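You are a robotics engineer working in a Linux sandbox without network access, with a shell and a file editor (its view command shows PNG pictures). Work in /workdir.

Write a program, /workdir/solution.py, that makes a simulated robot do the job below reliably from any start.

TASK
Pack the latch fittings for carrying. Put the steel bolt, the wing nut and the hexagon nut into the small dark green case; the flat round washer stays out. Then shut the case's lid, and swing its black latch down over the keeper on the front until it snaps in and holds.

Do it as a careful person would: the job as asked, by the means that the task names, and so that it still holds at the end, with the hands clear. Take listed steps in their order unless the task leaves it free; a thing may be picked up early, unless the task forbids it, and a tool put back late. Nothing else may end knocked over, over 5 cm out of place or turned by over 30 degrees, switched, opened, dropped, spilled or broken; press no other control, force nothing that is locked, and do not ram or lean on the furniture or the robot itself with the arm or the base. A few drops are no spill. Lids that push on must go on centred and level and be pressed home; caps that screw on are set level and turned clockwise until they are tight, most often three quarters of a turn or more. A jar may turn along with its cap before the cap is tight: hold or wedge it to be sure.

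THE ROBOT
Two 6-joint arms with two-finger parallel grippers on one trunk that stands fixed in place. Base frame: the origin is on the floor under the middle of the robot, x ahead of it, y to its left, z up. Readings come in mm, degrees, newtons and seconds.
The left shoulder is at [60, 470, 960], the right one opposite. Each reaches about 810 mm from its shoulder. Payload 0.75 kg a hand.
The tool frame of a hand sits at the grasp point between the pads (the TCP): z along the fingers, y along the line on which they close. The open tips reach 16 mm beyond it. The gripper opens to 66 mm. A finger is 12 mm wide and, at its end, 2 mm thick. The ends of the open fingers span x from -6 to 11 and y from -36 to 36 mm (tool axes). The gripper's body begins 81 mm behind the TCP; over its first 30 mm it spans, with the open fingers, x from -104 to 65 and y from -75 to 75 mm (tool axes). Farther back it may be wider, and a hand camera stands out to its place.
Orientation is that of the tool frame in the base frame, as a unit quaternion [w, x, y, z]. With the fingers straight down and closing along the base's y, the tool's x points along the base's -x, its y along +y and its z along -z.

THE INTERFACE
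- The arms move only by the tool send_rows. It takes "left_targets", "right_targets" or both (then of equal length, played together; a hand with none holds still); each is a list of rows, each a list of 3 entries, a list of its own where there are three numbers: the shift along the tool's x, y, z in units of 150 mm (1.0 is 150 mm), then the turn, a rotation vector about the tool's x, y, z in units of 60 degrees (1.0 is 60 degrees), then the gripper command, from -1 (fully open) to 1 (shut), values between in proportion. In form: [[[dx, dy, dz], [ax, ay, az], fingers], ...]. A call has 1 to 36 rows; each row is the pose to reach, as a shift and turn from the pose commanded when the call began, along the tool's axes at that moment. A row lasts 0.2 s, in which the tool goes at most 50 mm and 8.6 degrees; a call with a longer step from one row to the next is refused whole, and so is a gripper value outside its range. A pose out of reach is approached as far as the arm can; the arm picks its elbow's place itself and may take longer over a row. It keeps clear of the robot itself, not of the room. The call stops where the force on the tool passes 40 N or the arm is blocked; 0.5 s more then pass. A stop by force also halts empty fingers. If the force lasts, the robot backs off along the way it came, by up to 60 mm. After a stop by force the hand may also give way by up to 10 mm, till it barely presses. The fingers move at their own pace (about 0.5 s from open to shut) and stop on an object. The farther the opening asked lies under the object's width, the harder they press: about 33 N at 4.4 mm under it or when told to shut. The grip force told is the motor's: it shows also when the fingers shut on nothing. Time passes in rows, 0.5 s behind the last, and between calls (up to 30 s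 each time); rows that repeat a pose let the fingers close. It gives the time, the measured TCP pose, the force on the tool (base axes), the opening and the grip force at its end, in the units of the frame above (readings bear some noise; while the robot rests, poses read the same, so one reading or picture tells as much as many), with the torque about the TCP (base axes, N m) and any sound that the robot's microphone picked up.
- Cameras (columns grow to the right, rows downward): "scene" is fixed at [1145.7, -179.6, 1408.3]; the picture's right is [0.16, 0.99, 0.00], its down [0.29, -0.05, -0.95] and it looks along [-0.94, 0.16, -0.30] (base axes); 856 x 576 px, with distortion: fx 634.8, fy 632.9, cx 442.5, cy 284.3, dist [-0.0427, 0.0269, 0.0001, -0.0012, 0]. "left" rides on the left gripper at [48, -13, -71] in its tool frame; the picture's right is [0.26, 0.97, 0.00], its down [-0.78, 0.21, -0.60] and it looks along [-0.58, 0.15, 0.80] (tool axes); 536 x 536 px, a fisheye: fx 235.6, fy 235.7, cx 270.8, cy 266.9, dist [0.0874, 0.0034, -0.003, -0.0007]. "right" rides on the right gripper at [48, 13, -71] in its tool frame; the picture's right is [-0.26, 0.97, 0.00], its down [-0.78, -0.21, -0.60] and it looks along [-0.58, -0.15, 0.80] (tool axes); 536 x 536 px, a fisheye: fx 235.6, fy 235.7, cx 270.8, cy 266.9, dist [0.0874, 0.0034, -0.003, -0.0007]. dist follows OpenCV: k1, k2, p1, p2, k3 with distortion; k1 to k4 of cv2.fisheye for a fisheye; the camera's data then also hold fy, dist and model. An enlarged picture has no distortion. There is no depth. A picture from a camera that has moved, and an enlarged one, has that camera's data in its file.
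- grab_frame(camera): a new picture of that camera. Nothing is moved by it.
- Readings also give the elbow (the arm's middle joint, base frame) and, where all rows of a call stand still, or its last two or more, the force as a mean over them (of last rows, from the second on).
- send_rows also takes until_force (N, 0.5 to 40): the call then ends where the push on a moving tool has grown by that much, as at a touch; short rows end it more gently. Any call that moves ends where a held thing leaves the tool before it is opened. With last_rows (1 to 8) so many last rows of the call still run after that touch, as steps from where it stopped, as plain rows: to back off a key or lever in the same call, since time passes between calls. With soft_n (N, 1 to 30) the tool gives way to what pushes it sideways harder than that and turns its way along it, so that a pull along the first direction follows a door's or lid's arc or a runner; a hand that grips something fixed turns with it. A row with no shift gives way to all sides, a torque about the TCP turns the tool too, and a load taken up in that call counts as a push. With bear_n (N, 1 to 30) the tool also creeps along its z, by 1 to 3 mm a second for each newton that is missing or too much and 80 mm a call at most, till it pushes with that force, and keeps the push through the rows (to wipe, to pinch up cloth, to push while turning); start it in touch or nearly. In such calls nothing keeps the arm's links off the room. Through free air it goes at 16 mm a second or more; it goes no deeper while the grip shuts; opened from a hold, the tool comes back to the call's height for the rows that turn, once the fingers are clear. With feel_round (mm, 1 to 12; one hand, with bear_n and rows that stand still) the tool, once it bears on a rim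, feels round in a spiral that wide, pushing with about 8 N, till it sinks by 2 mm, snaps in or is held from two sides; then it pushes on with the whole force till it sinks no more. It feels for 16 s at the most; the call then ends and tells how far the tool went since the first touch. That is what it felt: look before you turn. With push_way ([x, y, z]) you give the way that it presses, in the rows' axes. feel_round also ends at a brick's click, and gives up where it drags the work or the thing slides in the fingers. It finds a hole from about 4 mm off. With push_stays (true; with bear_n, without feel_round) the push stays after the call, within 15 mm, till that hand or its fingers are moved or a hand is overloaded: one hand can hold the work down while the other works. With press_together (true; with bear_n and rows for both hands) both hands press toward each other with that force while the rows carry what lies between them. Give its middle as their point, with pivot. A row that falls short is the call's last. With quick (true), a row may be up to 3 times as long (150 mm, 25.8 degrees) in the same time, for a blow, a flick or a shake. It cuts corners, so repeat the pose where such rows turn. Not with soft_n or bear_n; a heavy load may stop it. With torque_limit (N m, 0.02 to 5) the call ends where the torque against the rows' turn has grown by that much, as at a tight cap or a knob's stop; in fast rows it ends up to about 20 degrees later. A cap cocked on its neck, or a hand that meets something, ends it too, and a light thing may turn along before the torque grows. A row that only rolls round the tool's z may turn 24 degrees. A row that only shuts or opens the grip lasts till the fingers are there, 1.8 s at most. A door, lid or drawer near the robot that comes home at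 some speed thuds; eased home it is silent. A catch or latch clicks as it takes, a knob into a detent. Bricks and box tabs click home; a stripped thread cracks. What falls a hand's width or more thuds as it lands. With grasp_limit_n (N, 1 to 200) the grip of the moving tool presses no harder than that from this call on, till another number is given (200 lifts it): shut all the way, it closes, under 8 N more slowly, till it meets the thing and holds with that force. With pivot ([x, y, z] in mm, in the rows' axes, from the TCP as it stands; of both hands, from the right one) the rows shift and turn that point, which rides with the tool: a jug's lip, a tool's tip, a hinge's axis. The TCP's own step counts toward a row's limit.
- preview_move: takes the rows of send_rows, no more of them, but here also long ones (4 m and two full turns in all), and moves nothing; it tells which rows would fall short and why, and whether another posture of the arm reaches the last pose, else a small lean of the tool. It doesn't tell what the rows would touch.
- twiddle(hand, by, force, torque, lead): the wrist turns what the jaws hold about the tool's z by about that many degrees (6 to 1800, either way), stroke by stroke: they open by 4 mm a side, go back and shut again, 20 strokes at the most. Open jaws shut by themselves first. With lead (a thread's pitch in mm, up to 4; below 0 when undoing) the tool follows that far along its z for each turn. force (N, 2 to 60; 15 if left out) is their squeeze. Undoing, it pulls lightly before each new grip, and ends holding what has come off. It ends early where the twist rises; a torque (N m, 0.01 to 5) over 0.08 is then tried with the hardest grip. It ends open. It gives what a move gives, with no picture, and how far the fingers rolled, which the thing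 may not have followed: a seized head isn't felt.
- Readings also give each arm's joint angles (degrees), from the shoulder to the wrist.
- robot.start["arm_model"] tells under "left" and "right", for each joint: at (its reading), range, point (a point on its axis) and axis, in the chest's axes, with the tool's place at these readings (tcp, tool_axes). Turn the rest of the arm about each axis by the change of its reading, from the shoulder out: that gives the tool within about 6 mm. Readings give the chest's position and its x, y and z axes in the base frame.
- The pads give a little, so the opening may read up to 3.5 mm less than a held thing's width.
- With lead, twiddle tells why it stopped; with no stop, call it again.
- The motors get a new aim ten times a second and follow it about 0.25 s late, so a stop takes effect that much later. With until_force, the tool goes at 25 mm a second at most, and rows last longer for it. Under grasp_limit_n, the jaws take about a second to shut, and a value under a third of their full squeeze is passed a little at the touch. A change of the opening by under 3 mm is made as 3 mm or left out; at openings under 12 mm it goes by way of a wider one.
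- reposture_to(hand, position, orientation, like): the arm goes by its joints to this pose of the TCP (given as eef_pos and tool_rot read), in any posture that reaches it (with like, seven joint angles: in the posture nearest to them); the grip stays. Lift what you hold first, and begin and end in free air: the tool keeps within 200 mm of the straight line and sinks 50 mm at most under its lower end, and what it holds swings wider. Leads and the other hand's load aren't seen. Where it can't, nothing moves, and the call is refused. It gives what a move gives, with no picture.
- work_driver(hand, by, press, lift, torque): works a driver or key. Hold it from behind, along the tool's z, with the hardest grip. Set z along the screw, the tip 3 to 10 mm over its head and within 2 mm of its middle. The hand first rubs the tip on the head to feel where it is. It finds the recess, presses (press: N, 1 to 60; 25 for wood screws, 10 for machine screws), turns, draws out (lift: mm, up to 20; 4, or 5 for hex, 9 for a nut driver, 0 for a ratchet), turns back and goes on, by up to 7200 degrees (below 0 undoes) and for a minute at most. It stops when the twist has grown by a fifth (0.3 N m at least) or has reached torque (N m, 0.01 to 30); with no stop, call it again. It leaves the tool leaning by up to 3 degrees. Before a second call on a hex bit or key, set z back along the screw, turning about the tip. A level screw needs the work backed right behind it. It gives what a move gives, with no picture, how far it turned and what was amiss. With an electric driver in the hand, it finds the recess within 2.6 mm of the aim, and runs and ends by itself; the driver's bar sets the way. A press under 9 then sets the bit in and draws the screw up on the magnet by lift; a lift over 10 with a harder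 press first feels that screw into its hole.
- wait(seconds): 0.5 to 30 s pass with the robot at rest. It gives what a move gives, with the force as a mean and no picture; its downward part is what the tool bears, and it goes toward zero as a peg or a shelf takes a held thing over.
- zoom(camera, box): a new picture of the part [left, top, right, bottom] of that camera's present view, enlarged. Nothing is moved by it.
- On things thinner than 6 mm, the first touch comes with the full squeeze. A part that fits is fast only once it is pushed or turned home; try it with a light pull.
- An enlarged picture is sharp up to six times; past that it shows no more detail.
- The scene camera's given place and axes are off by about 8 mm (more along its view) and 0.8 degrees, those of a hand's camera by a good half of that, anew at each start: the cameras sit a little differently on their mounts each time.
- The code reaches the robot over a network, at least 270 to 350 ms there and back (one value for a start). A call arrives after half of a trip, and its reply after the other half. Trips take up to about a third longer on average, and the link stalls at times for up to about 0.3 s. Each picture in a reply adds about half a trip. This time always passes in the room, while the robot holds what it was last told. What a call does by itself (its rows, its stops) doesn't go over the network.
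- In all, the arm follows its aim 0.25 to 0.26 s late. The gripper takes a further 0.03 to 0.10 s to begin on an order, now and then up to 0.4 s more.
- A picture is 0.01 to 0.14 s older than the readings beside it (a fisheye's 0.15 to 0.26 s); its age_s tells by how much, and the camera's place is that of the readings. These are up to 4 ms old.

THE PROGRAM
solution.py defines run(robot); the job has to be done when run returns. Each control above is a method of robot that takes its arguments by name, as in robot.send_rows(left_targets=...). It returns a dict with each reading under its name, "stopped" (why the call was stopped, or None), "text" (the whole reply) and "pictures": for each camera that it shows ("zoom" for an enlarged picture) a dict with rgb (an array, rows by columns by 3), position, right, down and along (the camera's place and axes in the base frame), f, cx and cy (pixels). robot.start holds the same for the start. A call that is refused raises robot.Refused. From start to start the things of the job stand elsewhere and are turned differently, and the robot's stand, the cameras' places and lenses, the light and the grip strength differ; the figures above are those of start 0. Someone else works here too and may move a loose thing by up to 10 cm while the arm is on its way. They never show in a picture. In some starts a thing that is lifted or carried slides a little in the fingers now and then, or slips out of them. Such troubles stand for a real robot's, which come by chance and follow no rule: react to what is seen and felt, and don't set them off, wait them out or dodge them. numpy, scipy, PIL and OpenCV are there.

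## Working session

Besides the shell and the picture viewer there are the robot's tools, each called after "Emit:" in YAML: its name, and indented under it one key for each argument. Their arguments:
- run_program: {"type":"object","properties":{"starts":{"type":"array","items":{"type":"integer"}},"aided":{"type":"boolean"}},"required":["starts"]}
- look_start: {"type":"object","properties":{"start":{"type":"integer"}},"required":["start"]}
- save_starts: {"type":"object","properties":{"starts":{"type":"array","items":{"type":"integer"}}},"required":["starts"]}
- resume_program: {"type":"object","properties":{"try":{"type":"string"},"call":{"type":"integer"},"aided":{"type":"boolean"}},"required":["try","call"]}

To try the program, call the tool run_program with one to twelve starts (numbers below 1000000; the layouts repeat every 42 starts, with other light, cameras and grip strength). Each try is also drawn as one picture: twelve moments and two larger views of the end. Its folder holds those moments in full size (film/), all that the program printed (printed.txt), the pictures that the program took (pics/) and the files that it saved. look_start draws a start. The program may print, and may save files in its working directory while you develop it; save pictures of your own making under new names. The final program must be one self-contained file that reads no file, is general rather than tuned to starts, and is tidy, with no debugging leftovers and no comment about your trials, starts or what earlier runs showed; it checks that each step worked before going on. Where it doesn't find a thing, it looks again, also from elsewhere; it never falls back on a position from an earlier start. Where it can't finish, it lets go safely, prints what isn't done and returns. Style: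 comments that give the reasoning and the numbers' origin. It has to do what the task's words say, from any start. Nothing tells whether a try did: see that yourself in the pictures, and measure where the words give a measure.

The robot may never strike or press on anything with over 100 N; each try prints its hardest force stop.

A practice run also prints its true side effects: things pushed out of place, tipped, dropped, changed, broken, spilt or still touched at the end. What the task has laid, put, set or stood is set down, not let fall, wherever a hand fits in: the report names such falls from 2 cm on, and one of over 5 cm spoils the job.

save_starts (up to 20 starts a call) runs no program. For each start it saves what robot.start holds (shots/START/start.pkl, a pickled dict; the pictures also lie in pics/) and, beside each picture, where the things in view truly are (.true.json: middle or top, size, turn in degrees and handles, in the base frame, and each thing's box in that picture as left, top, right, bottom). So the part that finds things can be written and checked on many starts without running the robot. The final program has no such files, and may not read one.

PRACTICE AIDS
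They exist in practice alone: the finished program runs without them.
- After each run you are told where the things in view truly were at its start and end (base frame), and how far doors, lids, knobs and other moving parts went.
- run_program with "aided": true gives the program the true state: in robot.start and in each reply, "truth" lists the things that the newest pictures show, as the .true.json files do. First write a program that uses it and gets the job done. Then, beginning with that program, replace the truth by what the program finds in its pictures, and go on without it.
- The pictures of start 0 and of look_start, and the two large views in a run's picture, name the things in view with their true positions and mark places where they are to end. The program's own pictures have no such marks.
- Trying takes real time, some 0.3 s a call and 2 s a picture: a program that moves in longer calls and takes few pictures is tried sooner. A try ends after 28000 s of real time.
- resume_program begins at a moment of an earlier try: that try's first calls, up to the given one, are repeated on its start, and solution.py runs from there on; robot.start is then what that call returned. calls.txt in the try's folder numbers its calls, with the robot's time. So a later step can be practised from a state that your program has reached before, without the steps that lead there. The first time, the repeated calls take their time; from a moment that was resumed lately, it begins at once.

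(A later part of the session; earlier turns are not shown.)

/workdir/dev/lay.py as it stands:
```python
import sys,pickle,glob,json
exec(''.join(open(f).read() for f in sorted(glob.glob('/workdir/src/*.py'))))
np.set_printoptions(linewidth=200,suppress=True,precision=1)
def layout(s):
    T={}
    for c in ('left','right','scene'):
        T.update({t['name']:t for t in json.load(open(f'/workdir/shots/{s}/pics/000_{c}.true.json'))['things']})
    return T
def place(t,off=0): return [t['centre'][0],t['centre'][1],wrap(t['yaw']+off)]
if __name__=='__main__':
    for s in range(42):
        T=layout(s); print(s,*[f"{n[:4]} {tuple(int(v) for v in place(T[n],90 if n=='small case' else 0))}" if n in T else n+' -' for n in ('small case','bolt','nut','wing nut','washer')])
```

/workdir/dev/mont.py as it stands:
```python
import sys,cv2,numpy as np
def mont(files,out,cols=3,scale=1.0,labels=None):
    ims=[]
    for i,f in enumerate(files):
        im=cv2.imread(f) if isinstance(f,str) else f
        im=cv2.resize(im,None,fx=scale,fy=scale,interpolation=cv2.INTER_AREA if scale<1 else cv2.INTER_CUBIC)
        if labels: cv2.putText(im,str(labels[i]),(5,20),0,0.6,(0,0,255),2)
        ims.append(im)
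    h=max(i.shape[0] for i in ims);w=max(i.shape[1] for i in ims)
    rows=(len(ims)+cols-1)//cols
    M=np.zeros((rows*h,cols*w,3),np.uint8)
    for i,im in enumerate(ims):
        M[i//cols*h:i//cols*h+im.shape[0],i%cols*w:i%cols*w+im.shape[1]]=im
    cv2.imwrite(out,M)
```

View /tmp/m.png

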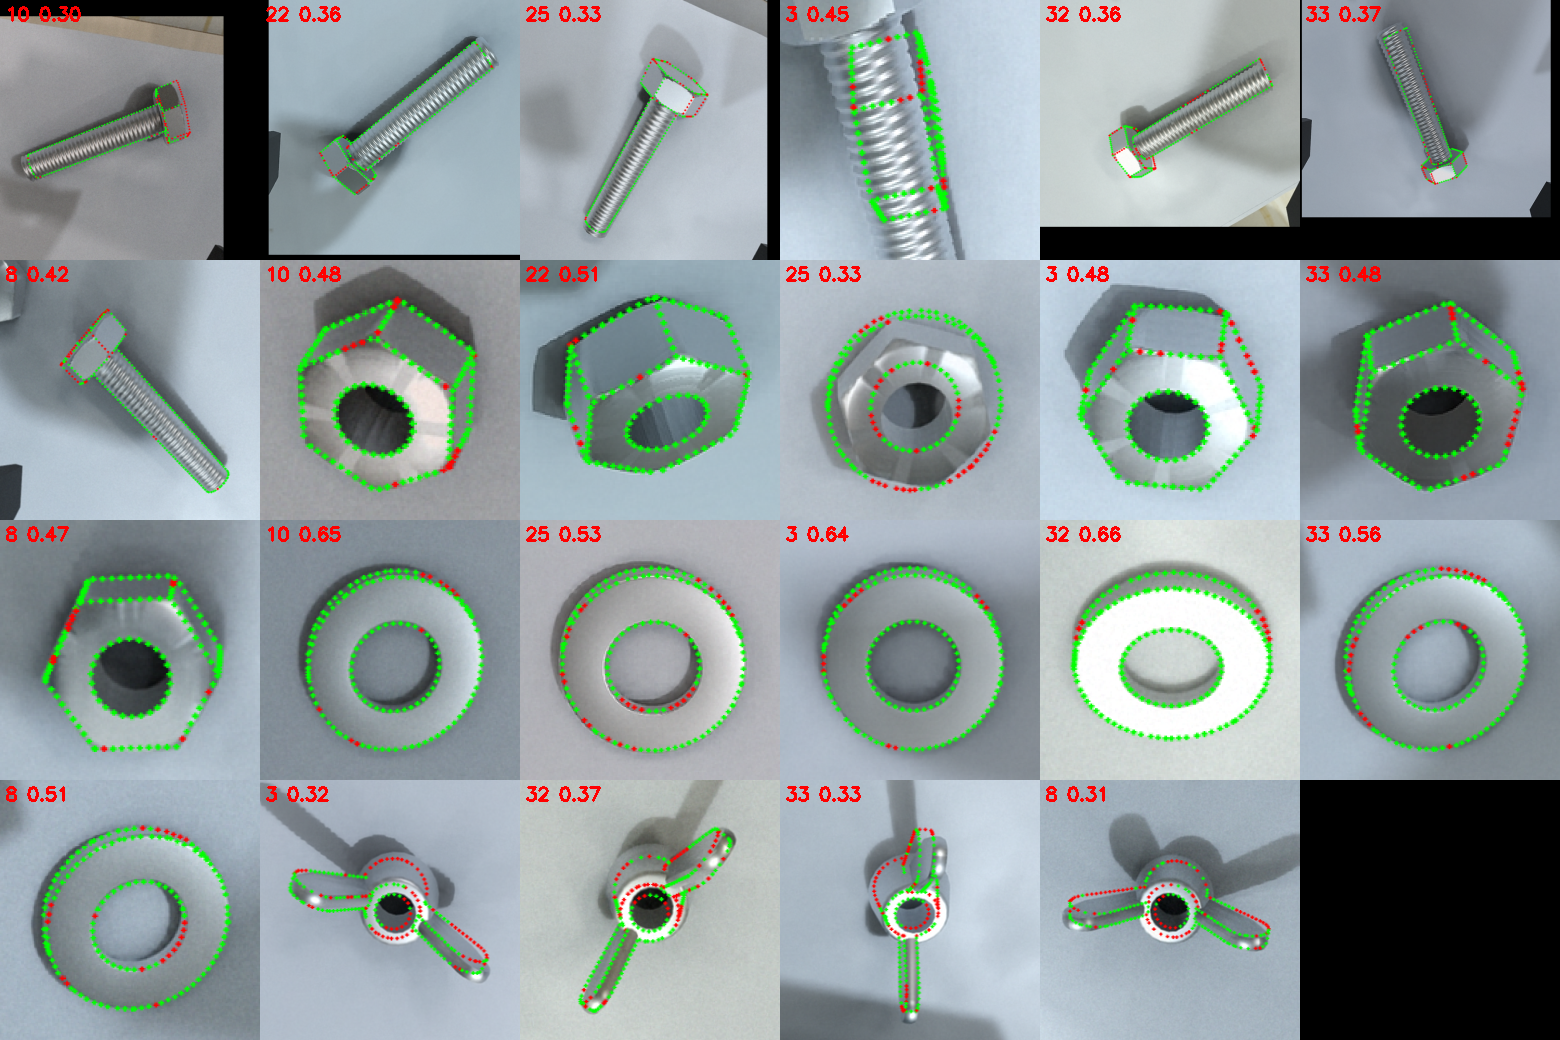

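```bash
cd /workdir && ls && ls src dev && wc -l src/*.py && cat src/a_geometry.py
```

```text
dev
pics
runs
shots
solution.py
src
start0
dev:
armerr.pkl
armerr.py
armfit.py
base.py
build.sh
casefit.pkl
devlog.py
ds.py
exp1.py
exp10.py
exp11.py
exp12.py
exp13.py
exp2.py
exp3.py
exp4.py
exp5.py
exp6.py
exp7.py
exp8.py
exp9.py
fitcase.py
fitfinger.py
geo.py
grid.py
lag.npy
lag2.py
lag3.py
latchm.py
lay.py
m0.png
m1.png
mont.py
stiff.py
stiff2.py
t_case.py
t_hold.py
t_lag.py
t_lid.py
t_match.py
t_stop.py
t_stop2.py
table.py

src:
a_geometry.py
b_vision.py
b_x_parts.py
c_room.py
d_robot.py
  229 src/a_geometry.py
  216 src/b_vision.py
  128 src/b_x_parts.py
  137 src/c_room.py
  183 src/d_robot.py
  893 total
import cv2
import numpy as np
from scipy.spatial import ConvexHull
from scipy.spatial.transform import Rotation

# ---------------------------------------------------------------------------
# Frames and shapes. Lengths are in mm, angles in degrees.
# ---------------------------------------------------------------------------

BOARD_Z = 921.0     # top of the white work board; each look corrects the hand's height over it
UP = np.array([0.0, 0.0, 1.0])


def turn(vector):
    return Rotation.from_rotvec(np.asarray(vector, float), degrees=True).as_matrix()


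def turn_between(start, end):
    """The rotation vector (base axes) that takes one orientation to another."""
    return Rotation.from_matrix(end @ start.T).as_rotvec(degrees=True)


def unit(v):
    v = np.asarray(v, float)
    return v / (np.linalg.norm(v, axis=-1, keepdims=True) + 1e-12)


def wrap(angle, period=360.0):
    return (angle + period / 2) % period - period / 2


class Pose:
    """A rigid frame: origin p, axes R (as columns)."""

    def __init__(self, p, R):
        self.p, self.R = np.array(p, float), np.array(R, float)

    @staticmethod
    def on_board(place):
        """The frame of a thing that stands on the board at (x, y, yaw)."""
        return Pose([place[0], place[1], BOARD_Z], turn([0, 0, place[2]]))

    def __matmul__(self, other):
        return Pose(self.out(other.p), self.R @ other.R)

    def inverse(self):
        return Pose(-self.p @ self.R, self.R.T)

    def out(self, points):
        return np.asarray(points, float) @ self.R.T + self.p

    def into(self, points):
        return (np.asarray(points, float) - self.p) @ self.R

    def shifted(self, shift):
        return Pose(self.p + shift, self.R)

    def nudged(self, twist):
        """Shifted by twist[:3] and turned about its own origin by twist[3:]."""
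        return Pose(self.p + twist[:3], turn(twist[3:6]) @ self.R)

    def twist_to(self, other):
        return np.r_[other.p - self.p, turn_between(self.R, other.R)]


class Solid:
    """A convex piece of a model, able to tell its outline from any viewpoint."""

    def __init__(self, points):
        self.points = np.asarray(points, float)
        hull = ConvexHull(self.points)
        self.faces = hull.equations
        self.planes = np.unique(hull.equations.round(4), axis=0)
        edges = np.array([(corners[k - 1], corners[k - 2], i, j)
                          for i, (corners, beside) in enumerate(zip(hull.simplices, hull.neighbors))
                          for k, j in enumerate(beside)
                          if j > i and self.faces[i, :3] @ self.faces[j, :3] < 0.99999])
        self.ends, self.sides = self.points[edges[:, :2]], edges[:, 2:]

    def rim(self, eye, step, creases=False):
        """Points on the outline (and on sharp creases that face the eye), with the direction along
        it and the one out of the piece."""
        facing = (self.faces[:, :3] @ eye + self.faces[:, 3] > 0)[self.sides]
        on_rim = facing[:, 0] != facing[:, 1]
        if creases:
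            on_rim |= facing.all(1) & (np.prod(self.faces[self.sides, :3], 1).sum(1) < 0.6)
        ends, sides = self.ends[on_rim], self.sides[on_rim]
        reach = np.r_[0, np.cumsum(np.linalg.norm(ends[:, 1] - ends[:, 0], axis=1))]
        at = np.arange(step / 2, reach[-1], step)
        edge = np.searchsorted(reach, at) - 1
        along = unit(ends[edge, 1] - ends[edge, 0])
        points = ends[edge, 0] + along * (at - reach[edge])[:, None]
        outward = unit(np.cross(along, points - eye))
        outward *= np.sign(np.sum(outward * self.faces[sides[edge], :3].sum(1), 1))[:, None]
        return points, along, outward

    def entry(self, eye, points):
        """Where the ray from the eye through each point enters the piece: 1 at the point, inf if it misses."""
        rate = (points - eye) @ self.planes[:, :3].T
        at = -(self.planes[:, :3] @ eye + self.planes[:, 3]) / np.where(np.abs(rate) < 1e-9, 1e-9, rate)
        enters = np.where(rate < 0, at, 0).max(1)
        return np.where(enters < np.where(rate >= 0, at, np.inf).min(1), enters, np.inf)


def first_entry(solids, eye, points):
    return np.min([np.full(len(points), np.inf)] + [s.entry(eye, points) for s in solids], axis=0)


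def outline(solids, eye, step):
    """The outline of several pieces together, as an array of (point, along, outward)."""
    pieces = []
    for solid in solids:
        rim = np.stack(solid.rim(eye, step), 1)
        others = [s for s in solids if s is not solid]
        pieces.append(rim[np.isinf(first_entry(others, eye, rim[:, 0] + 0.3 * step * rim[:, 2]))])
    return np.concatenate(pieces)


def box(x0, x1, y0, y1, z0, z1):
    return np.array([(x, y, z) for x in (x0, x1) for y in (y0, y1) for z in (z0, z1)], float)


def rounded_rectangle(x0, x1, half_width, radius, z):
    y = half_width - radius
    corners = ((x1 - radius, y, 0), (x0 + radius, y, 90), (x0 + radius, -y, 180), (x1 - radius, -y, 270))
    return [(cx + radius * np.cos(a), cy + radius * np.sin(a), z)
            for cx, cy, start in corners for a in np.radians(start + np.linspace(0, 90, 5))]


def shell(z_rim, z_end, taper, fillet):
    """One half of the case: a rounded tray that narrows from its rim to its closed end."""
    points = rounded_rectangle(-55.6, 65, 75.1, 14.5, z_rim)
    for a in np.radians([0, 30, 60, 90]):
        cut = fillet * (1 - np.cos(a))
        z = z_end + np.sign(z_rim - z_end) * fillet * (1 - np.sin(a))
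        points += rounded_rectangle(-55.6 + taper + cut, 65 - taper - cut, 75.1 - taper - cut, 14.5 - cut, z)
    return np.array(points)


# The case, measured on enlarged pictures. Its frame stands on the board under its middle, with x
# from the keeper to the hinge. Lid and latch are given as they lie when shut.
HINGE = np.array([69.0, 0.0, 76.0])
LATCH_PIVOT = np.array([-61.0, 0.0, 86.0])
LID_OPEN, LATCH_OPEN = 105.0, 80.0
RIM_Z, LID_TOP_Z, FLOOR_Z = 75.0, 101.0, 3.0
BODY = [Solid(p) for p in (
    shell(RIM_Z, 0, 5.3, 7.4),
    box(-65, -50, -63, 63, 64, RIM_Z),              # the keeper
    box(-43, 53, -77.6, 77.6, 63.5, RIM_Z),         # ledges along the sides
    box(-56, -50, 63, 67.5, 12, 62), box(-56, -50, -67.5, -63, 12, 62))]   # ribs on the front
LID = [shell(75.8, LID_TOP_Z, 6.6, 12), box(-64.6, -50, -21.5, 21.5, 81, 90)]
LATCH = [box(-71, -67.3, -16, 16, 43, 87.5), box(-67.3, -57.5, -16, 16, 56, 59)]


def lid_frame(lid):
    R = turn([0, lid, 0])
    return Pose(HINGE - R @ HINGE, R)


def latch_frame(lid, latch):
    R = turn([0, latch, 0])
    return lid_frame(lid) @ Pose(LATCH_PIVOT - R @ LATCH_PIVOT, R)


def case_solids(lid):
    return BODY + [Solid(lid_frame(lid).out(p)) for p in LID]


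def latch_solids(lid, latch):
    return [Solid(latch_frame(lid, latch).out(p)) for p in LATCH]


# A finger in the tool frame, measured on the hand cameras' pictures: sections (z, x from, x to,
# y from, y to), with y counted outward from the pad. The middle of the tips lies beside the TCP.
FINGER = np.array([(16, -0.1, 9.8, 0.2, 1.9), (-24, -14, 18.5, 3.6, 19.3), (-54, -26, 27, 4, 27), (-70, -26, 24, 4, 27)])
TIP = np.array([4.9, 0.0, 16.0])
FULL_GAP = 66.0


def finger_solids(gap, sections):
    return [Solid([(x, side * (gap / 2 + y), z) for z, x0, x1, y0, y1 in sections for x in (x0, x1) for y in (y0, y1)])
            for side in (1, -1)]


# ---------------------------------------------------------------------------
# The arms: links of 306, 300 and 200 mm with a spherical wrist, as in the robot's arm model.
# Joint angles are counted as for the right arm; the third, fixed joint is left out.
# ---------------------------------------------------------------------------

SHOULDER = {"left": np.array([60.0, 470.0, 960.0]), "right": np.array([60.0, -470.0, 960.0])}
UPPER_ARM, FOREARM, WRIST_TO_TCP = np.array([60.0, 0.0, 300.0]), 300.0, 200.0
TOOL_ON_WRIST = np.array([[0.0, 0, 1], [0, 1, 0], [-1, 0, 0]])


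def forward(hand, q):
    """The tool's pose, and the axis and a point of each joint."""
    p, R, axes, points = SHOULDER[hand], np.eye(3), [], []
    links = ((2, q[0], 0), (1, q[1], UPPER_ARM), (1, q[2] - 90, [FOREARM, 0, 0]),
             (0, q[3], 0), (1, q[4], 0), (0, q[5], [WRIST_TO_TCP, 0, 0]))
    for axis, angle, link in links:
        axes.append(R[:, axis])
        points.append(p)
        R = R @ turn(np.eye(3)[axis] * angle)
        p = p + R @ (np.zeros(3) + link)
    return Pose(p, R @ TOOL_ON_WRIST), np.array(axes), np.array(points)


def inverse(hand, pose):
    """Joint angles for a pose (elbow up, wrist bent down), and the reach that is left over."""
    wrist = pose.p - WRIST_TO_TCP * pose.R[:, 2] - SHOULDER[hand]
    upper, span = np.linalg.norm(UPPER_ARM), np.linalg.norm(wrist)
    spare = upper + FOREARM - span
    span = min(span, upper + FOREARM - 1e-3)
    rise = np.degrees(np.arctan2(wrist[2], np.hypot(wrist[0], wrist[1])))
    at_shoulder = np.degrees(np.arccos(np.clip((upper ** 2 + span ** 2 - FOREARM ** 2) / (2 * upper * span), -1, 1)))
    at_wrist = np.degrees(np.arccos(np.clip((FOREARM ** 2 + span ** 2 - upper ** 2) / (2 * FOREARM * span), -1, 1)))
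    q0 = np.degrees(np.arctan2(wrist[1], wrist[0]))
    q1 = np.degrees(np.arctan2(UPPER_ARM[2], UPPER_ARM[0])) - rise - at_shoulder
    forearm_dip = at_wrist - rise
    M = (turn([0, 0, q0]) @ turn([0, forearm_dip, 0])).T @ pose.R @ TOOL_ON_WRIST.T
    wrist_angles = np.degrees([np.arctan2(M[1, 0], -M[2, 0]), np.arccos(np.clip(M[0, 0], -1, 1)),
                               np.arctan2(M[0, 1], M[0, 2])])
    return np.r_[q0, q1, forearm_dip - q1 + 90, wrist_angles], spare


def joint_jacobian(hand, q):
    """How a degree at each joint shifts (mm) and turns (degrees) the tool."""
    tool, axes, points = forward(hand, q)
    return np.r_[np.radians(np.cross(axes, tool.p - points)).T, axes.T]
```

```bash
cd /workdir && cat src/b_vision.py
```

```text
# ---------------------------------------------------------------------------
# Pictures, and fitting a model's edges to them
# ---------------------------------------------------------------------------

class Picture:
    """A hand camera's picture (fisheye, or an enlarged part without distortion), in the camera's frame."""

    def __init__(self, data):
        self.rgb = np.asarray(data["rgb"], np.float32)
        self.focal = np.array([data["f"], data.get("fy", data["f"])], float)
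        self.centre = np.array([data["cx"], data["cy"]], float)
        self.bend = np.array(data["dist"], float) if data.get("model") == "fisheye" else None
        axes = np.array([data["right"], data["down"], data["along"]], float).T
        self.told = Pose(data["position"], Rotation.from_matrix(axes).as_matrix())
        self.size = np.array(self.rgb.shape[1::-1])

    def _stretch(self, angle):
        return 1 + sum(k * angle ** (2 * i + 2) for i, k in enumerate(self.bend))

    def pixels(self, points):
        if self.bend is None:
            return self.centre + self.focal * points[..., :2] / np.maximum(points[..., 2:], 1e-3)
        side = np.maximum(np.linalg.norm(points[..., :2], axis=-1, keepdims=True), 1e-9)
        angle = np.minimum(np.arctan2(side, points[..., 2:]), 1.6)
        return self.centre + self.focal * points[..., :2] / side * angle * self._stretch(angle)

    def rays(self, pixels):
        xy = (np.asarray(pixels, float) - self.centre) / self.focal
        if self.bend is None:
            return unit(np.concatenate([xy, np.ones_like(xy[..., :1])], -1))
        angle = radius = np.maximum(np.linalg.norm(xy, axis=-1, keepdims=True), 1e-9)
        for _ in range(8):
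            angle = radius / self._stretch(angle)
        return np.concatenate([xy / radius * np.sin(angle), np.cos(angle)], -1)

    def shows(self, pixels, border=4):
        inside = np.all((pixels > border) & (pixels < self.size - 1 - border), axis=-1)
        if self.bend is not None:       # the fisheye's round image ends 1.21 focal lengths from its middle
            inside &= np.linalg.norm(pixels - self.centre, axis=-1) < 1.21 * self.focal[0] - border
        return inside


def sample(image, pixels):
    pixels = np.asarray(pixels, np.float32)
    rows = pixels.reshape(-1, pixels.shape[-2], 2)
    values = cv2.remap(image, rows, None, cv2.INTER_LINEAR, borderMode=cv2.BORDER_REPLICATE)
    return values.reshape(pixels.shape[:-1] + image.shape[2:])


def blurred(image, sigma):
    return cv2.GaussianBlur(image, (0, 0), sigma)


def drawn(picture, view, edges):
    """Pixels of edge points and their outward directions; `view` takes the model into the camera's frame."""
    at = picture.pixels(view.out(edges[:, 0]))
    along = unit(picture.pixels(view.out(edges[:, 0] + 0.1 * edges[:, 1])) - at)
    normal = along[:, ::-1] * [1, -1]
    outward = picture.pixels(view.out(edges[:, 0] + 0.1 * edges[:, 2])) - at
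    return at, normal * np.sign(np.sum(normal * outward, 1))[:, None]


class Fit:
    """Fits parameters so that a model's edges lie on a picture's edges, within a Gaussian prior.

    view_of(params) is the model's frame as the camera sees it, edges_of(params) gives its visible
    edges, and strength(pixels, normals) tells how much a place looks like such an edge (over 1: it
    does). The search across each edge narrows through `reaches` (pixels). Neighbouring edge points
    err together, so all of them count as no more than `worth` measurements.
    """

    def __init__(self, picture, view_of, edges_of, strength, prior, covariance, start, reaches, worth=40):
        self.params = np.array(start, float)
        self.covariance, self.found, self.seen = covariance, 0, 0
        weight = np.linalg.inv(covariance)
        for reach in reaches:
            edges = edges_of(self.params)
            if len(edges) < 10:
                self.found = 0
                return
            at, normal = drawn(picture, view_of(self.params), edges)
            steps = np.linspace(-reach, reach, 8 * int(np.ceil(min(reach, 6))) + 1)
            score = strength(at[:, None] + steps[:, None] * normal[:, None], normal[:, None])
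            best = (score * (1 - 0.4 * (steps / reach) ** 2)).argmax(1)
            miss = steps[best]
            visible = picture.shows(at)
            usable = visible & (score.max(1) > 1) & (np.abs(miss) < reach)
            slope = np.stack([np.sum((picture.pixels(view_of(self.params + d).out(edges[:, 0])) - at) * normal, 1)
                              for d in 0.01 * np.eye(len(prior))], 1) / 0.01
            trust = min(1.0, worth / max(usable.sum(), 1)) / (0.25 * reach) ** 2
            change = np.zeros(len(prior))
            for _ in range(4):
                w = trust * usable / (1 + ((miss - slope @ change) / (0.4 * reach)) ** 2) ** 2
                self.covariance = np.linalg.inv(weight + slope.T @ (slope * w[:, None]))
                change = self.covariance @ (slope.T @ (w * miss) + weight @ (prior - self.params))
            self.params += change
            self.pixels = at
            self.on_edge = usable & (np.abs(miss - slope @ change) < 0.5 * reach)
            self.found, self.seen = int(self.on_edge.sum()), int(visible.sum())
        self.surprise = float((self.params - prior) @ weight @ (self.params - prior))

    @property
    def share(self):
        return self.found / max(self.seen, 1)


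def grid(*axes):
    return np.stack(np.meshgrid(*axes, indexing="ij"), -1).reshape(-1, len(axes))


def fit_mount(picture, mount, gap):
    """The camera's true seat on the hand, from the outline of the dark fingertips before something pale."""
    gray = blurred(picture.rgb.mean(2), 0.7)
    tips = finger_solids(gap, FINGER[:2])

    def edges_of(params):
        edges = outline(tips, mount.p + params[:3], 1.0)
        return edges[edges[:, 0, 2] > -20]      # not the cut end of the model

    def strength(at, normal):
        return (sample(gray, at + normal) - sample(gray, at - normal)) / 15

    shifts = grid(*[np.arange(-14, 14.1, step) for step in (1, 1, 2)])
    edges = edges_of(np.zeros(6))[::3]
    inside, outside = (sample(np.log(gray + 15), picture.pixels(mount.into(edges[:, 0] + d * edges[:, 2] - shifts[:, None])))
                       for d in (-1.2, 1.2))
    start = np.r_[shifts[np.clip(outside - inside, -0.5, 0.5).sum(1).argmax()], 0, 0, 0]
    spread = np.array([4, 4, 4, 0.3, 0.3, 0.3])     # the mounting tolerance that the robot's data sheet gives
    return Fit(picture, lambda params: mount.nudged(params).inverse(), edges_of, strength,
               np.zeros(6), np.diag(spread ** 2), start, (6, 4, 3, 2, 2))


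class Sight:
    """A picture with the hand's reading and what is believed about that reading's error."""

    def __init__(self, picture, reading, mount, gap, error, covariance):
        self.picture, self.reading, self.mount = picture, reading, mount
        self.error, self.covariance = error, covariance
        self.fingers = finger_solids(gap, FINGER + [0, -1.5, 1.5, -1.5, 1.5]) + [Solid(box(-30, 30, -80, 80, -110, -64))]

    def camera(self, error=None):
        return self.reading.nudged(self.error if error is None else error) @ self.mount

    def view(self, params):
        """params: the reading's error (6), then a thing's place on the board (3)."""
        return self.camera(params[:6]).inverse() @ Pose.on_board(params[6:9])

    def past_fingers(self, points):
        """Which points (camera frame) the hand itself doesn't hide."""
        return first_entry(self.fingers, self.mount.p, self.mount.out(points)) > 1

    def board_points(self, pixels, height=0.0):
        camera = self.camera()
        rays = self.picture.rays(pixels) @ camera.R.T
        return camera.p + rays * (camera.p[2] - BOARD_Z - height) / np.maximum(-rays[..., 2:], 0.02)

    def pixels(self, points):
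        return self.picture.pixels(self.camera().into(points))

    def board_colour(self):
        """The colour that the white board has in this picture."""
        points = self.camera().into(grid(np.arange(280, 660, 12), np.arange(-220, 260, 12), [BOARD_Z]))
        at = self.picture.pixels(points)
        at = at[self.picture.shows(at)]
        colours = sample(self.picture.rgb, at) if len(at) > 20 else self.picture.rgb[::8, ::8].reshape(-1, 3)
        level = colours.sum(1)
        return np.median(colours[level >= np.percentile(level, 60)], 0)

    def greenness(self):
        """1 on the case's blue-green, 0 on greys and wood, whatever the camera's colour cast."""
        white = self.board_colour()
        r, g, b = np.moveaxis(blurred(self.picture.rgb, 0.9) * white.mean() / white + 4, 2, 0)
        return np.clip((np.minimum(g, 1.15 * b) / r - 1.15) / 0.25, 0, 1).astype(np.float32)


def case_starts(sight, green, solids, around, yaws, reach):
    """The likeliest places of the case near a guess: green inside its outline and none outside."""
    soft = blurred(green, 2.5)
    shifts = grid(*[np.arange(-reach, reach + 1, 6)] * 2, [0])
    found = []
    for yaw in yaws:
        frame = Pose.on_board([*around, yaw])
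        edges = outline(solids, frame.into(sight.camera().p), 10)
        inside, outside = (sight.pixels(frame.out(edges[:, 0] + d * edges[:, 2]) + shifts[:, None]) for d in (-7, 7))
        score = ((sample(soft, inside) - sample(soft, outside)) * sight.picture.shows(inside)).sum(1)
        found.append((score.max(), [*(around + shifts[score.argmax(), :2]), yaw]))
    return [place for _, place in sorted(found, reverse=True)[:2]]


def fit_case(sight, lid, prior, covariance, search):
    """The best fit of the case's outline, near the prior or (with search) at any green patch."""
    picture, solids = sight.picture, case_solids(lid)
    green, tone = sight.greenness(), np.sqrt(blurred(picture.rgb, 0.6))

    def edges_of(params):
        view = sight.view(params)
        edges = outline(solids, view.inverse().p, 3.0)
        return edges[sight.past_fingers(view.out(edges[:, 0]))]

    def strength(at, normal):
        ends_here = np.clip(sample(green, at - 2.5 * normal) - sample(green, at + 2.5 * normal), 0, 0.6)
        return 5 * ends_here * np.linalg.norm(sample(tone, at + 0.75 * normal) - sample(tone, at - 0.75 * normal), axis=-1)

    if search:
        joined = cv2.morphologyEx((green > 0.6).astype(np.uint8), cv2.MORPH_OPEN, np.ones((5, 5)))
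        count, _, stats, middles = cv2.connectedComponentsWithStats(cv2.dilate(joined, np.ones((9, 9))))
        patches = [i for i in 1 + np.argsort(-stats[1:, cv2.CC_STAT_AREA])[:3] if stats[i, cv2.CC_STAT_AREA] > 800]
        starts = [place for i in patches for place in case_starts(
            sight, green, solids, sight.board_points(middles[i], RIM_Z)[:2] - [30, 0], np.arange(-40, 41, 8), 130)]
    else:
        starts = [prior[6:]] + case_starts(sight, green, solids, prior[6:8], [prior[8]], 24)
    fits = [Fit(picture, sight.view, edges_of, strength, prior, covariance, np.r_[prior[:6], start],
                (14, 10, 8, 6, 4, 3, 2, 2)) for start in starts]
    return max(fits, key=lambda fit: fit.found, default=None)
```

```bash
cd /workdir && cat src/b_x_parts.py && cat dev/ds.py dev/t_match.py
```

```text
# ---------------------------------------------------------------------------
# The fittings: their shapes, and finding them in pictures
# ---------------------------------------------------------------------------

def circle(radius, z, count=24):
    a = np.linspace(0, 2 * np.pi, count, endpoint=False)
    return np.c_[radius * np.cos(a), radius * np.sin(a), np.full(count, z)]


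def hexagon(across_flats, z):
    return circle(across_flats / np.sqrt(3), z, 6)


class Shape:
    """A fitting in one of the ways it can rest. It is built round the z axis from convex pieces and
    the two mouths of its bore (radius, z, z), then turned by `lean` and set on z = 0 with the point
    `middle`, where it is gripped, over the origin. It looks the same every `period` degrees of yaw."""

    def __init__(self, name, pieces, bore, lean, middle, period):
        R = Rotation.from_euler("xyz", lean, degrees=True).as_matrix()
        drop = min((piece @ R.T)[:, 2].min() for piece in pieces)
        self.name, self.period, self.bore = name, period, bore
        self.frame = Pose(-np.r_[(R @ middle)[:2], drop], R)
        self.solids = [Solid(self.frame.out(piece)) for piece in pieces]
        self.points = np.concatenate([solid.points for solid in self.solids])
        self.middle = self.frame.out(middle)

    def edges(self, eye, step):
        """The edges that show from this viewpoint, as an array of (point, along, outward)."""
        found = [np.stack(solid.rim(eye, step, creases=True), 1) for solid in self.solids]
        if self.bore:
            radius, *mouths = self.bore
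            outward = circle(1, 0, int(2 * np.pi * radius / step))
            mouth = mouths[int(self.frame.into(eye)[2] > np.mean(mouths))]
            found.append(np.stack([self.frame.out(radius * outward + mouth * UP), np.cross(UP, outward) @ self.frame.R.T,
                                   outward @ self.frame.R.T], 1))
        found = np.concatenate(found)
        return found[first_entry(self.solids, eye, found[:, 0] + 0.3 * unit(eye - found[:, 0])) > 1]


def fittings(nut=(16, 0.5, 7.9, 4.2), bolt=(17, 7, 58, 4.7, 4), hub=(6.5, 5.2, 9.5, 3.3),
             wing=(1.25, 4.6, 9.5, 6, 2, 14.5, 14.5, 4.4), washer=(12, 2.6, 6.1)):
    nut_pieces = [np.r_[hexagon(nut[0], nut[1]), hexagon(nut[0], nut[2])]]
    bolt_pieces = [np.r_[hexagon(bolt[0], 0), hexagon(bolt[0], bolt[1])], np.r_[circle(bolt[3], bolt[1]), circle(bolt[3], bolt[2])]]
    ear = np.r_[[(wing[1], wing[2]), (wing[3], wing[4])], circle(wing[7], 0, 16)[:, :2] + wing[5:7]]
    wing_pieces = [np.r_[circle(hub[0], 0), circle(hub[1], hub[2])]] + [
        np.array([(side * x, y, z) for x, z in ear for y in (-wing[0], wing[0])]) for side in (1, -1)]
    return [Shape("bolt", bolt_pieces, None, [90 + bolt[4], 0, 90], [0, 0, 22], 360),
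            Shape("wing nut", wing_pieces, (hub[3], 0, hub[2]), [0, 0, 0], [0, 0, 5], 180),
            Shape("wing nut", wing_pieces, (hub[3], 0, hub[2]), [105, 0, 0], [0, 0, 5], 360),
            Shape("nut", nut_pieces, (nut[3], 0, nut[1] + nut[2]), [0, 0, 0], [0, 0, 4.2], 60),
            Shape("nut", nut_pieces, (nut[3], 0, nut[1] + nut[2]), [90, 0, 0], [0, 0, 4.2], 180),
            Shape("washer", [np.r_[circle(washer[0], 0), circle(washer[0], washer[1])]], (washer[2], 0, washer[1]), [0, 0, 0], [0, 0, 1], 1)]


SHAPES = fittings()


class Relief:
    """How much each spot of an enlarged picture looks like an edge of a given direction, from 0 to 1."""

    def __init__(self, picture, per_mm, blur):
        tone = blurred(np.log(picture.rgb.mean(2) + 10), blur * per_mm)
        # In units of the slope that a step of 10 % in brightness has after this blur.
        self.slope = np.dstack(np.gradient(tone)[::-1]) * (2.5 * blur * per_mm / 0.1)

    @staticmethod
    def rate(slope, normal):
        across = np.abs(np.sum(slope * normal, -1))
        along = np.abs(slope[..., 0] * normal[..., 1] - slope[..., 1] * normal[..., 0])
        return np.clip((across - 1.5 * along) / (0.5 + across), 0, 1)

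    def at(self, pixels, normal):
        return self.rate(sample(self.slope, pixels), normal)


class Match:
    """A shape fitted to an enlarged picture; `score` tells how well all of its edges are borne out."""

    def __init__(self, sight, relief, per_mm, shape, start, prior, covariance):
        def edges_of(params):
            view = sight.view(params)
            edges = shape.edges(view.inverse().p, 1.0)
            return edges[sight.past_fingers(view.out(edges[:, 0]))]

        def strength(at, normal):
            return np.sqrt(4 * np.abs(np.sum(sample(relief.slope, at) * normal, -1)))

        self.shape = shape
        self.fit = Fit(sight.picture, sight.view, edges_of, strength, prior, covariance, np.r_[prior[:6], start],
                       per_mm * np.array([1.2, 0.9, 0.7, 0.6]), worth=8)
        self.place = self.fit.params[6:]
        edges = edges_of(self.fit.params)
        self.score = 0.0
        if self.fit.found:
            at, normal = drawn(sight.picture, sight.view(self.fit.params), edges)
            self.score = float((relief.at(at, normal) * sight.picture.shows(at)).mean())


def match_shapes(sight, shapes, around, reach):
    """Each shape at its best place within `reach` mm of a spot on the board, the best one first."""
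    picture, camera = sight.picture, sight.camera()
    per_mm = picture.focal[0] / np.linalg.norm(camera.p - [*around, BOARD_Z])
    coarse, fine = Relief(picture, per_mm, 0.55), Relief(picture, per_mm, 0.3)
    # The search runs at 2 pixels a millimetre, on one map for each of 12 edge directions.
    scale, span, margin = 2 / per_mm, int(2 * reach), int(2 * reach) + 150
    slope = cv2.resize(coarse.slope, None, fx=scale, fy=scale, interpolation=cv2.INTER_AREA)
    maps = [np.pad(cv2.dilate(Relief.rate(slope, normal).astype(np.float32), np.ones((2, 2))), margin)
            for normal in circle(1, 0, 24)[:12, :2]]
    matches = []
    for shape in shapes:
        best = (-1, None)
        for yaw in np.arange(0, shape.period, 4 if shape.name == "bolt" else 7.5):
            view = camera.inverse() @ Pose.on_board([*around, yaw])
            at, normal = drawn(picture, view, shape.edges(view.inverse().p, 1.5))
            corners = np.clip(np.round((at + 0.5) * scale).astype(int) + margin - span, 0, len(maps[0]) - 2 * span - 1)
            kinds = np.round(np.degrees(np.arctan2(normal[:, 1], normal[:, 0])) / 15).astype(int) % 12
            score = sum(maps[k][y:y + 2 * span + 1, x:x + 2 * span + 1] for (x, y), k in zip(corners, kinds)) / len(at)
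            if score.max() > best[0]:
                shift = (np.array(np.unravel_index(score.argmax(), score.shape))[::-1] - span) / scale
                spot = sight.board_points(picture.pixels(view.out(shape.middle)) + shift, shape.middle[2])
                best = (score.max(), [*spot[:2], yaw])
        covariance = np.diag(np.r_[np.zeros(6), 50, 50, 30] ** 2.0)
        covariance[:6, :6] = sight.covariance
        matches.append(Match(sight, fine, per_mm, shape, best[1], np.r_[sight.error, best[1]], covariance))
    return sorted(matches, key=lambda match: -match.score)
exec(open('/workdir/dev/lay.py').read().split("if __name__")[0])
sys.path.insert(0,'/workdir/dev')
from mont import mont
def load(pattern='/workdir/runs/021_*/data.pkl'):
    out=[]
    for f in sorted(glob.glob(pattern)):
        for d in pickle.load(open(f,'rb')):
            d['run']=f.split('/')[-2]; out.append(d)
    return out
def sight_of(d): return Sight(Picture(d['pic']),Pose(*d['reading']),Pose(*d['mount']),d['gap'],d['error'],d['cov'])
def bgr(d): return np.ascontiguousarray(np.asarray(d['pic']['rgb'],np.uint8)[:,:,::-1])
exec(open('/workdir/dev/ds.py').read())
import time
D=load(*sys.argv[2:]); kind=sys.argv[1]; ims=[];lab=[]
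for d in sorted([d for d in D if d['kind']==kind],key=lambda d:d['name']):
    s=sight_of(d); T=d['truth'][d['name']]; t=time.time()
    M=match_shapes(s,SHAPES,np.array(T['centre'][:2]),25); m=M[0]
    print(d['run'][9:],d['name'],'|',' '.join(f"{x.shape.name[:4]}{SHAPES.index(x.shape)} {x.score:.2f}" for x in M[:3]),'| d',m.place[:2]-T['centre'][:2],round(wrap(m.place[2]-T['yaw'],m.shape.period)),'dz',(m.fit.params[2]-s.error[2]).round(1),f'{time.time()-t:.1f}s')
    im=bgr(d).copy(); c=m.fit.pixels.mean(0).astype(int)
    for p,ok in zip(m.fit.pixels,m.fit.on_edge): cv2.circle(im,tuple(np.round(p*4).astype(int)),5 if kind=='near' else 3,(0,255,0) if ok else (0,0,255),-1,cv2.LINE_AA,2)
    h=int(np.abs(m.fit.pixels-c).max()*1.25)+5; im=cv2.copyMakeBorder(im,300,300,300,300,0)[300+c[1]-h:300+c[1]+h,300+c[0]-h:300+c[0]+h]
    ims.append(cv2.resize(im,(260,260),interpolation=cv2.INTER_AREA)); lab.append(d['run'][9:]+' %.2f'%m.score)
mont(ims,'/tmp/m.png',6,1,lab)
```

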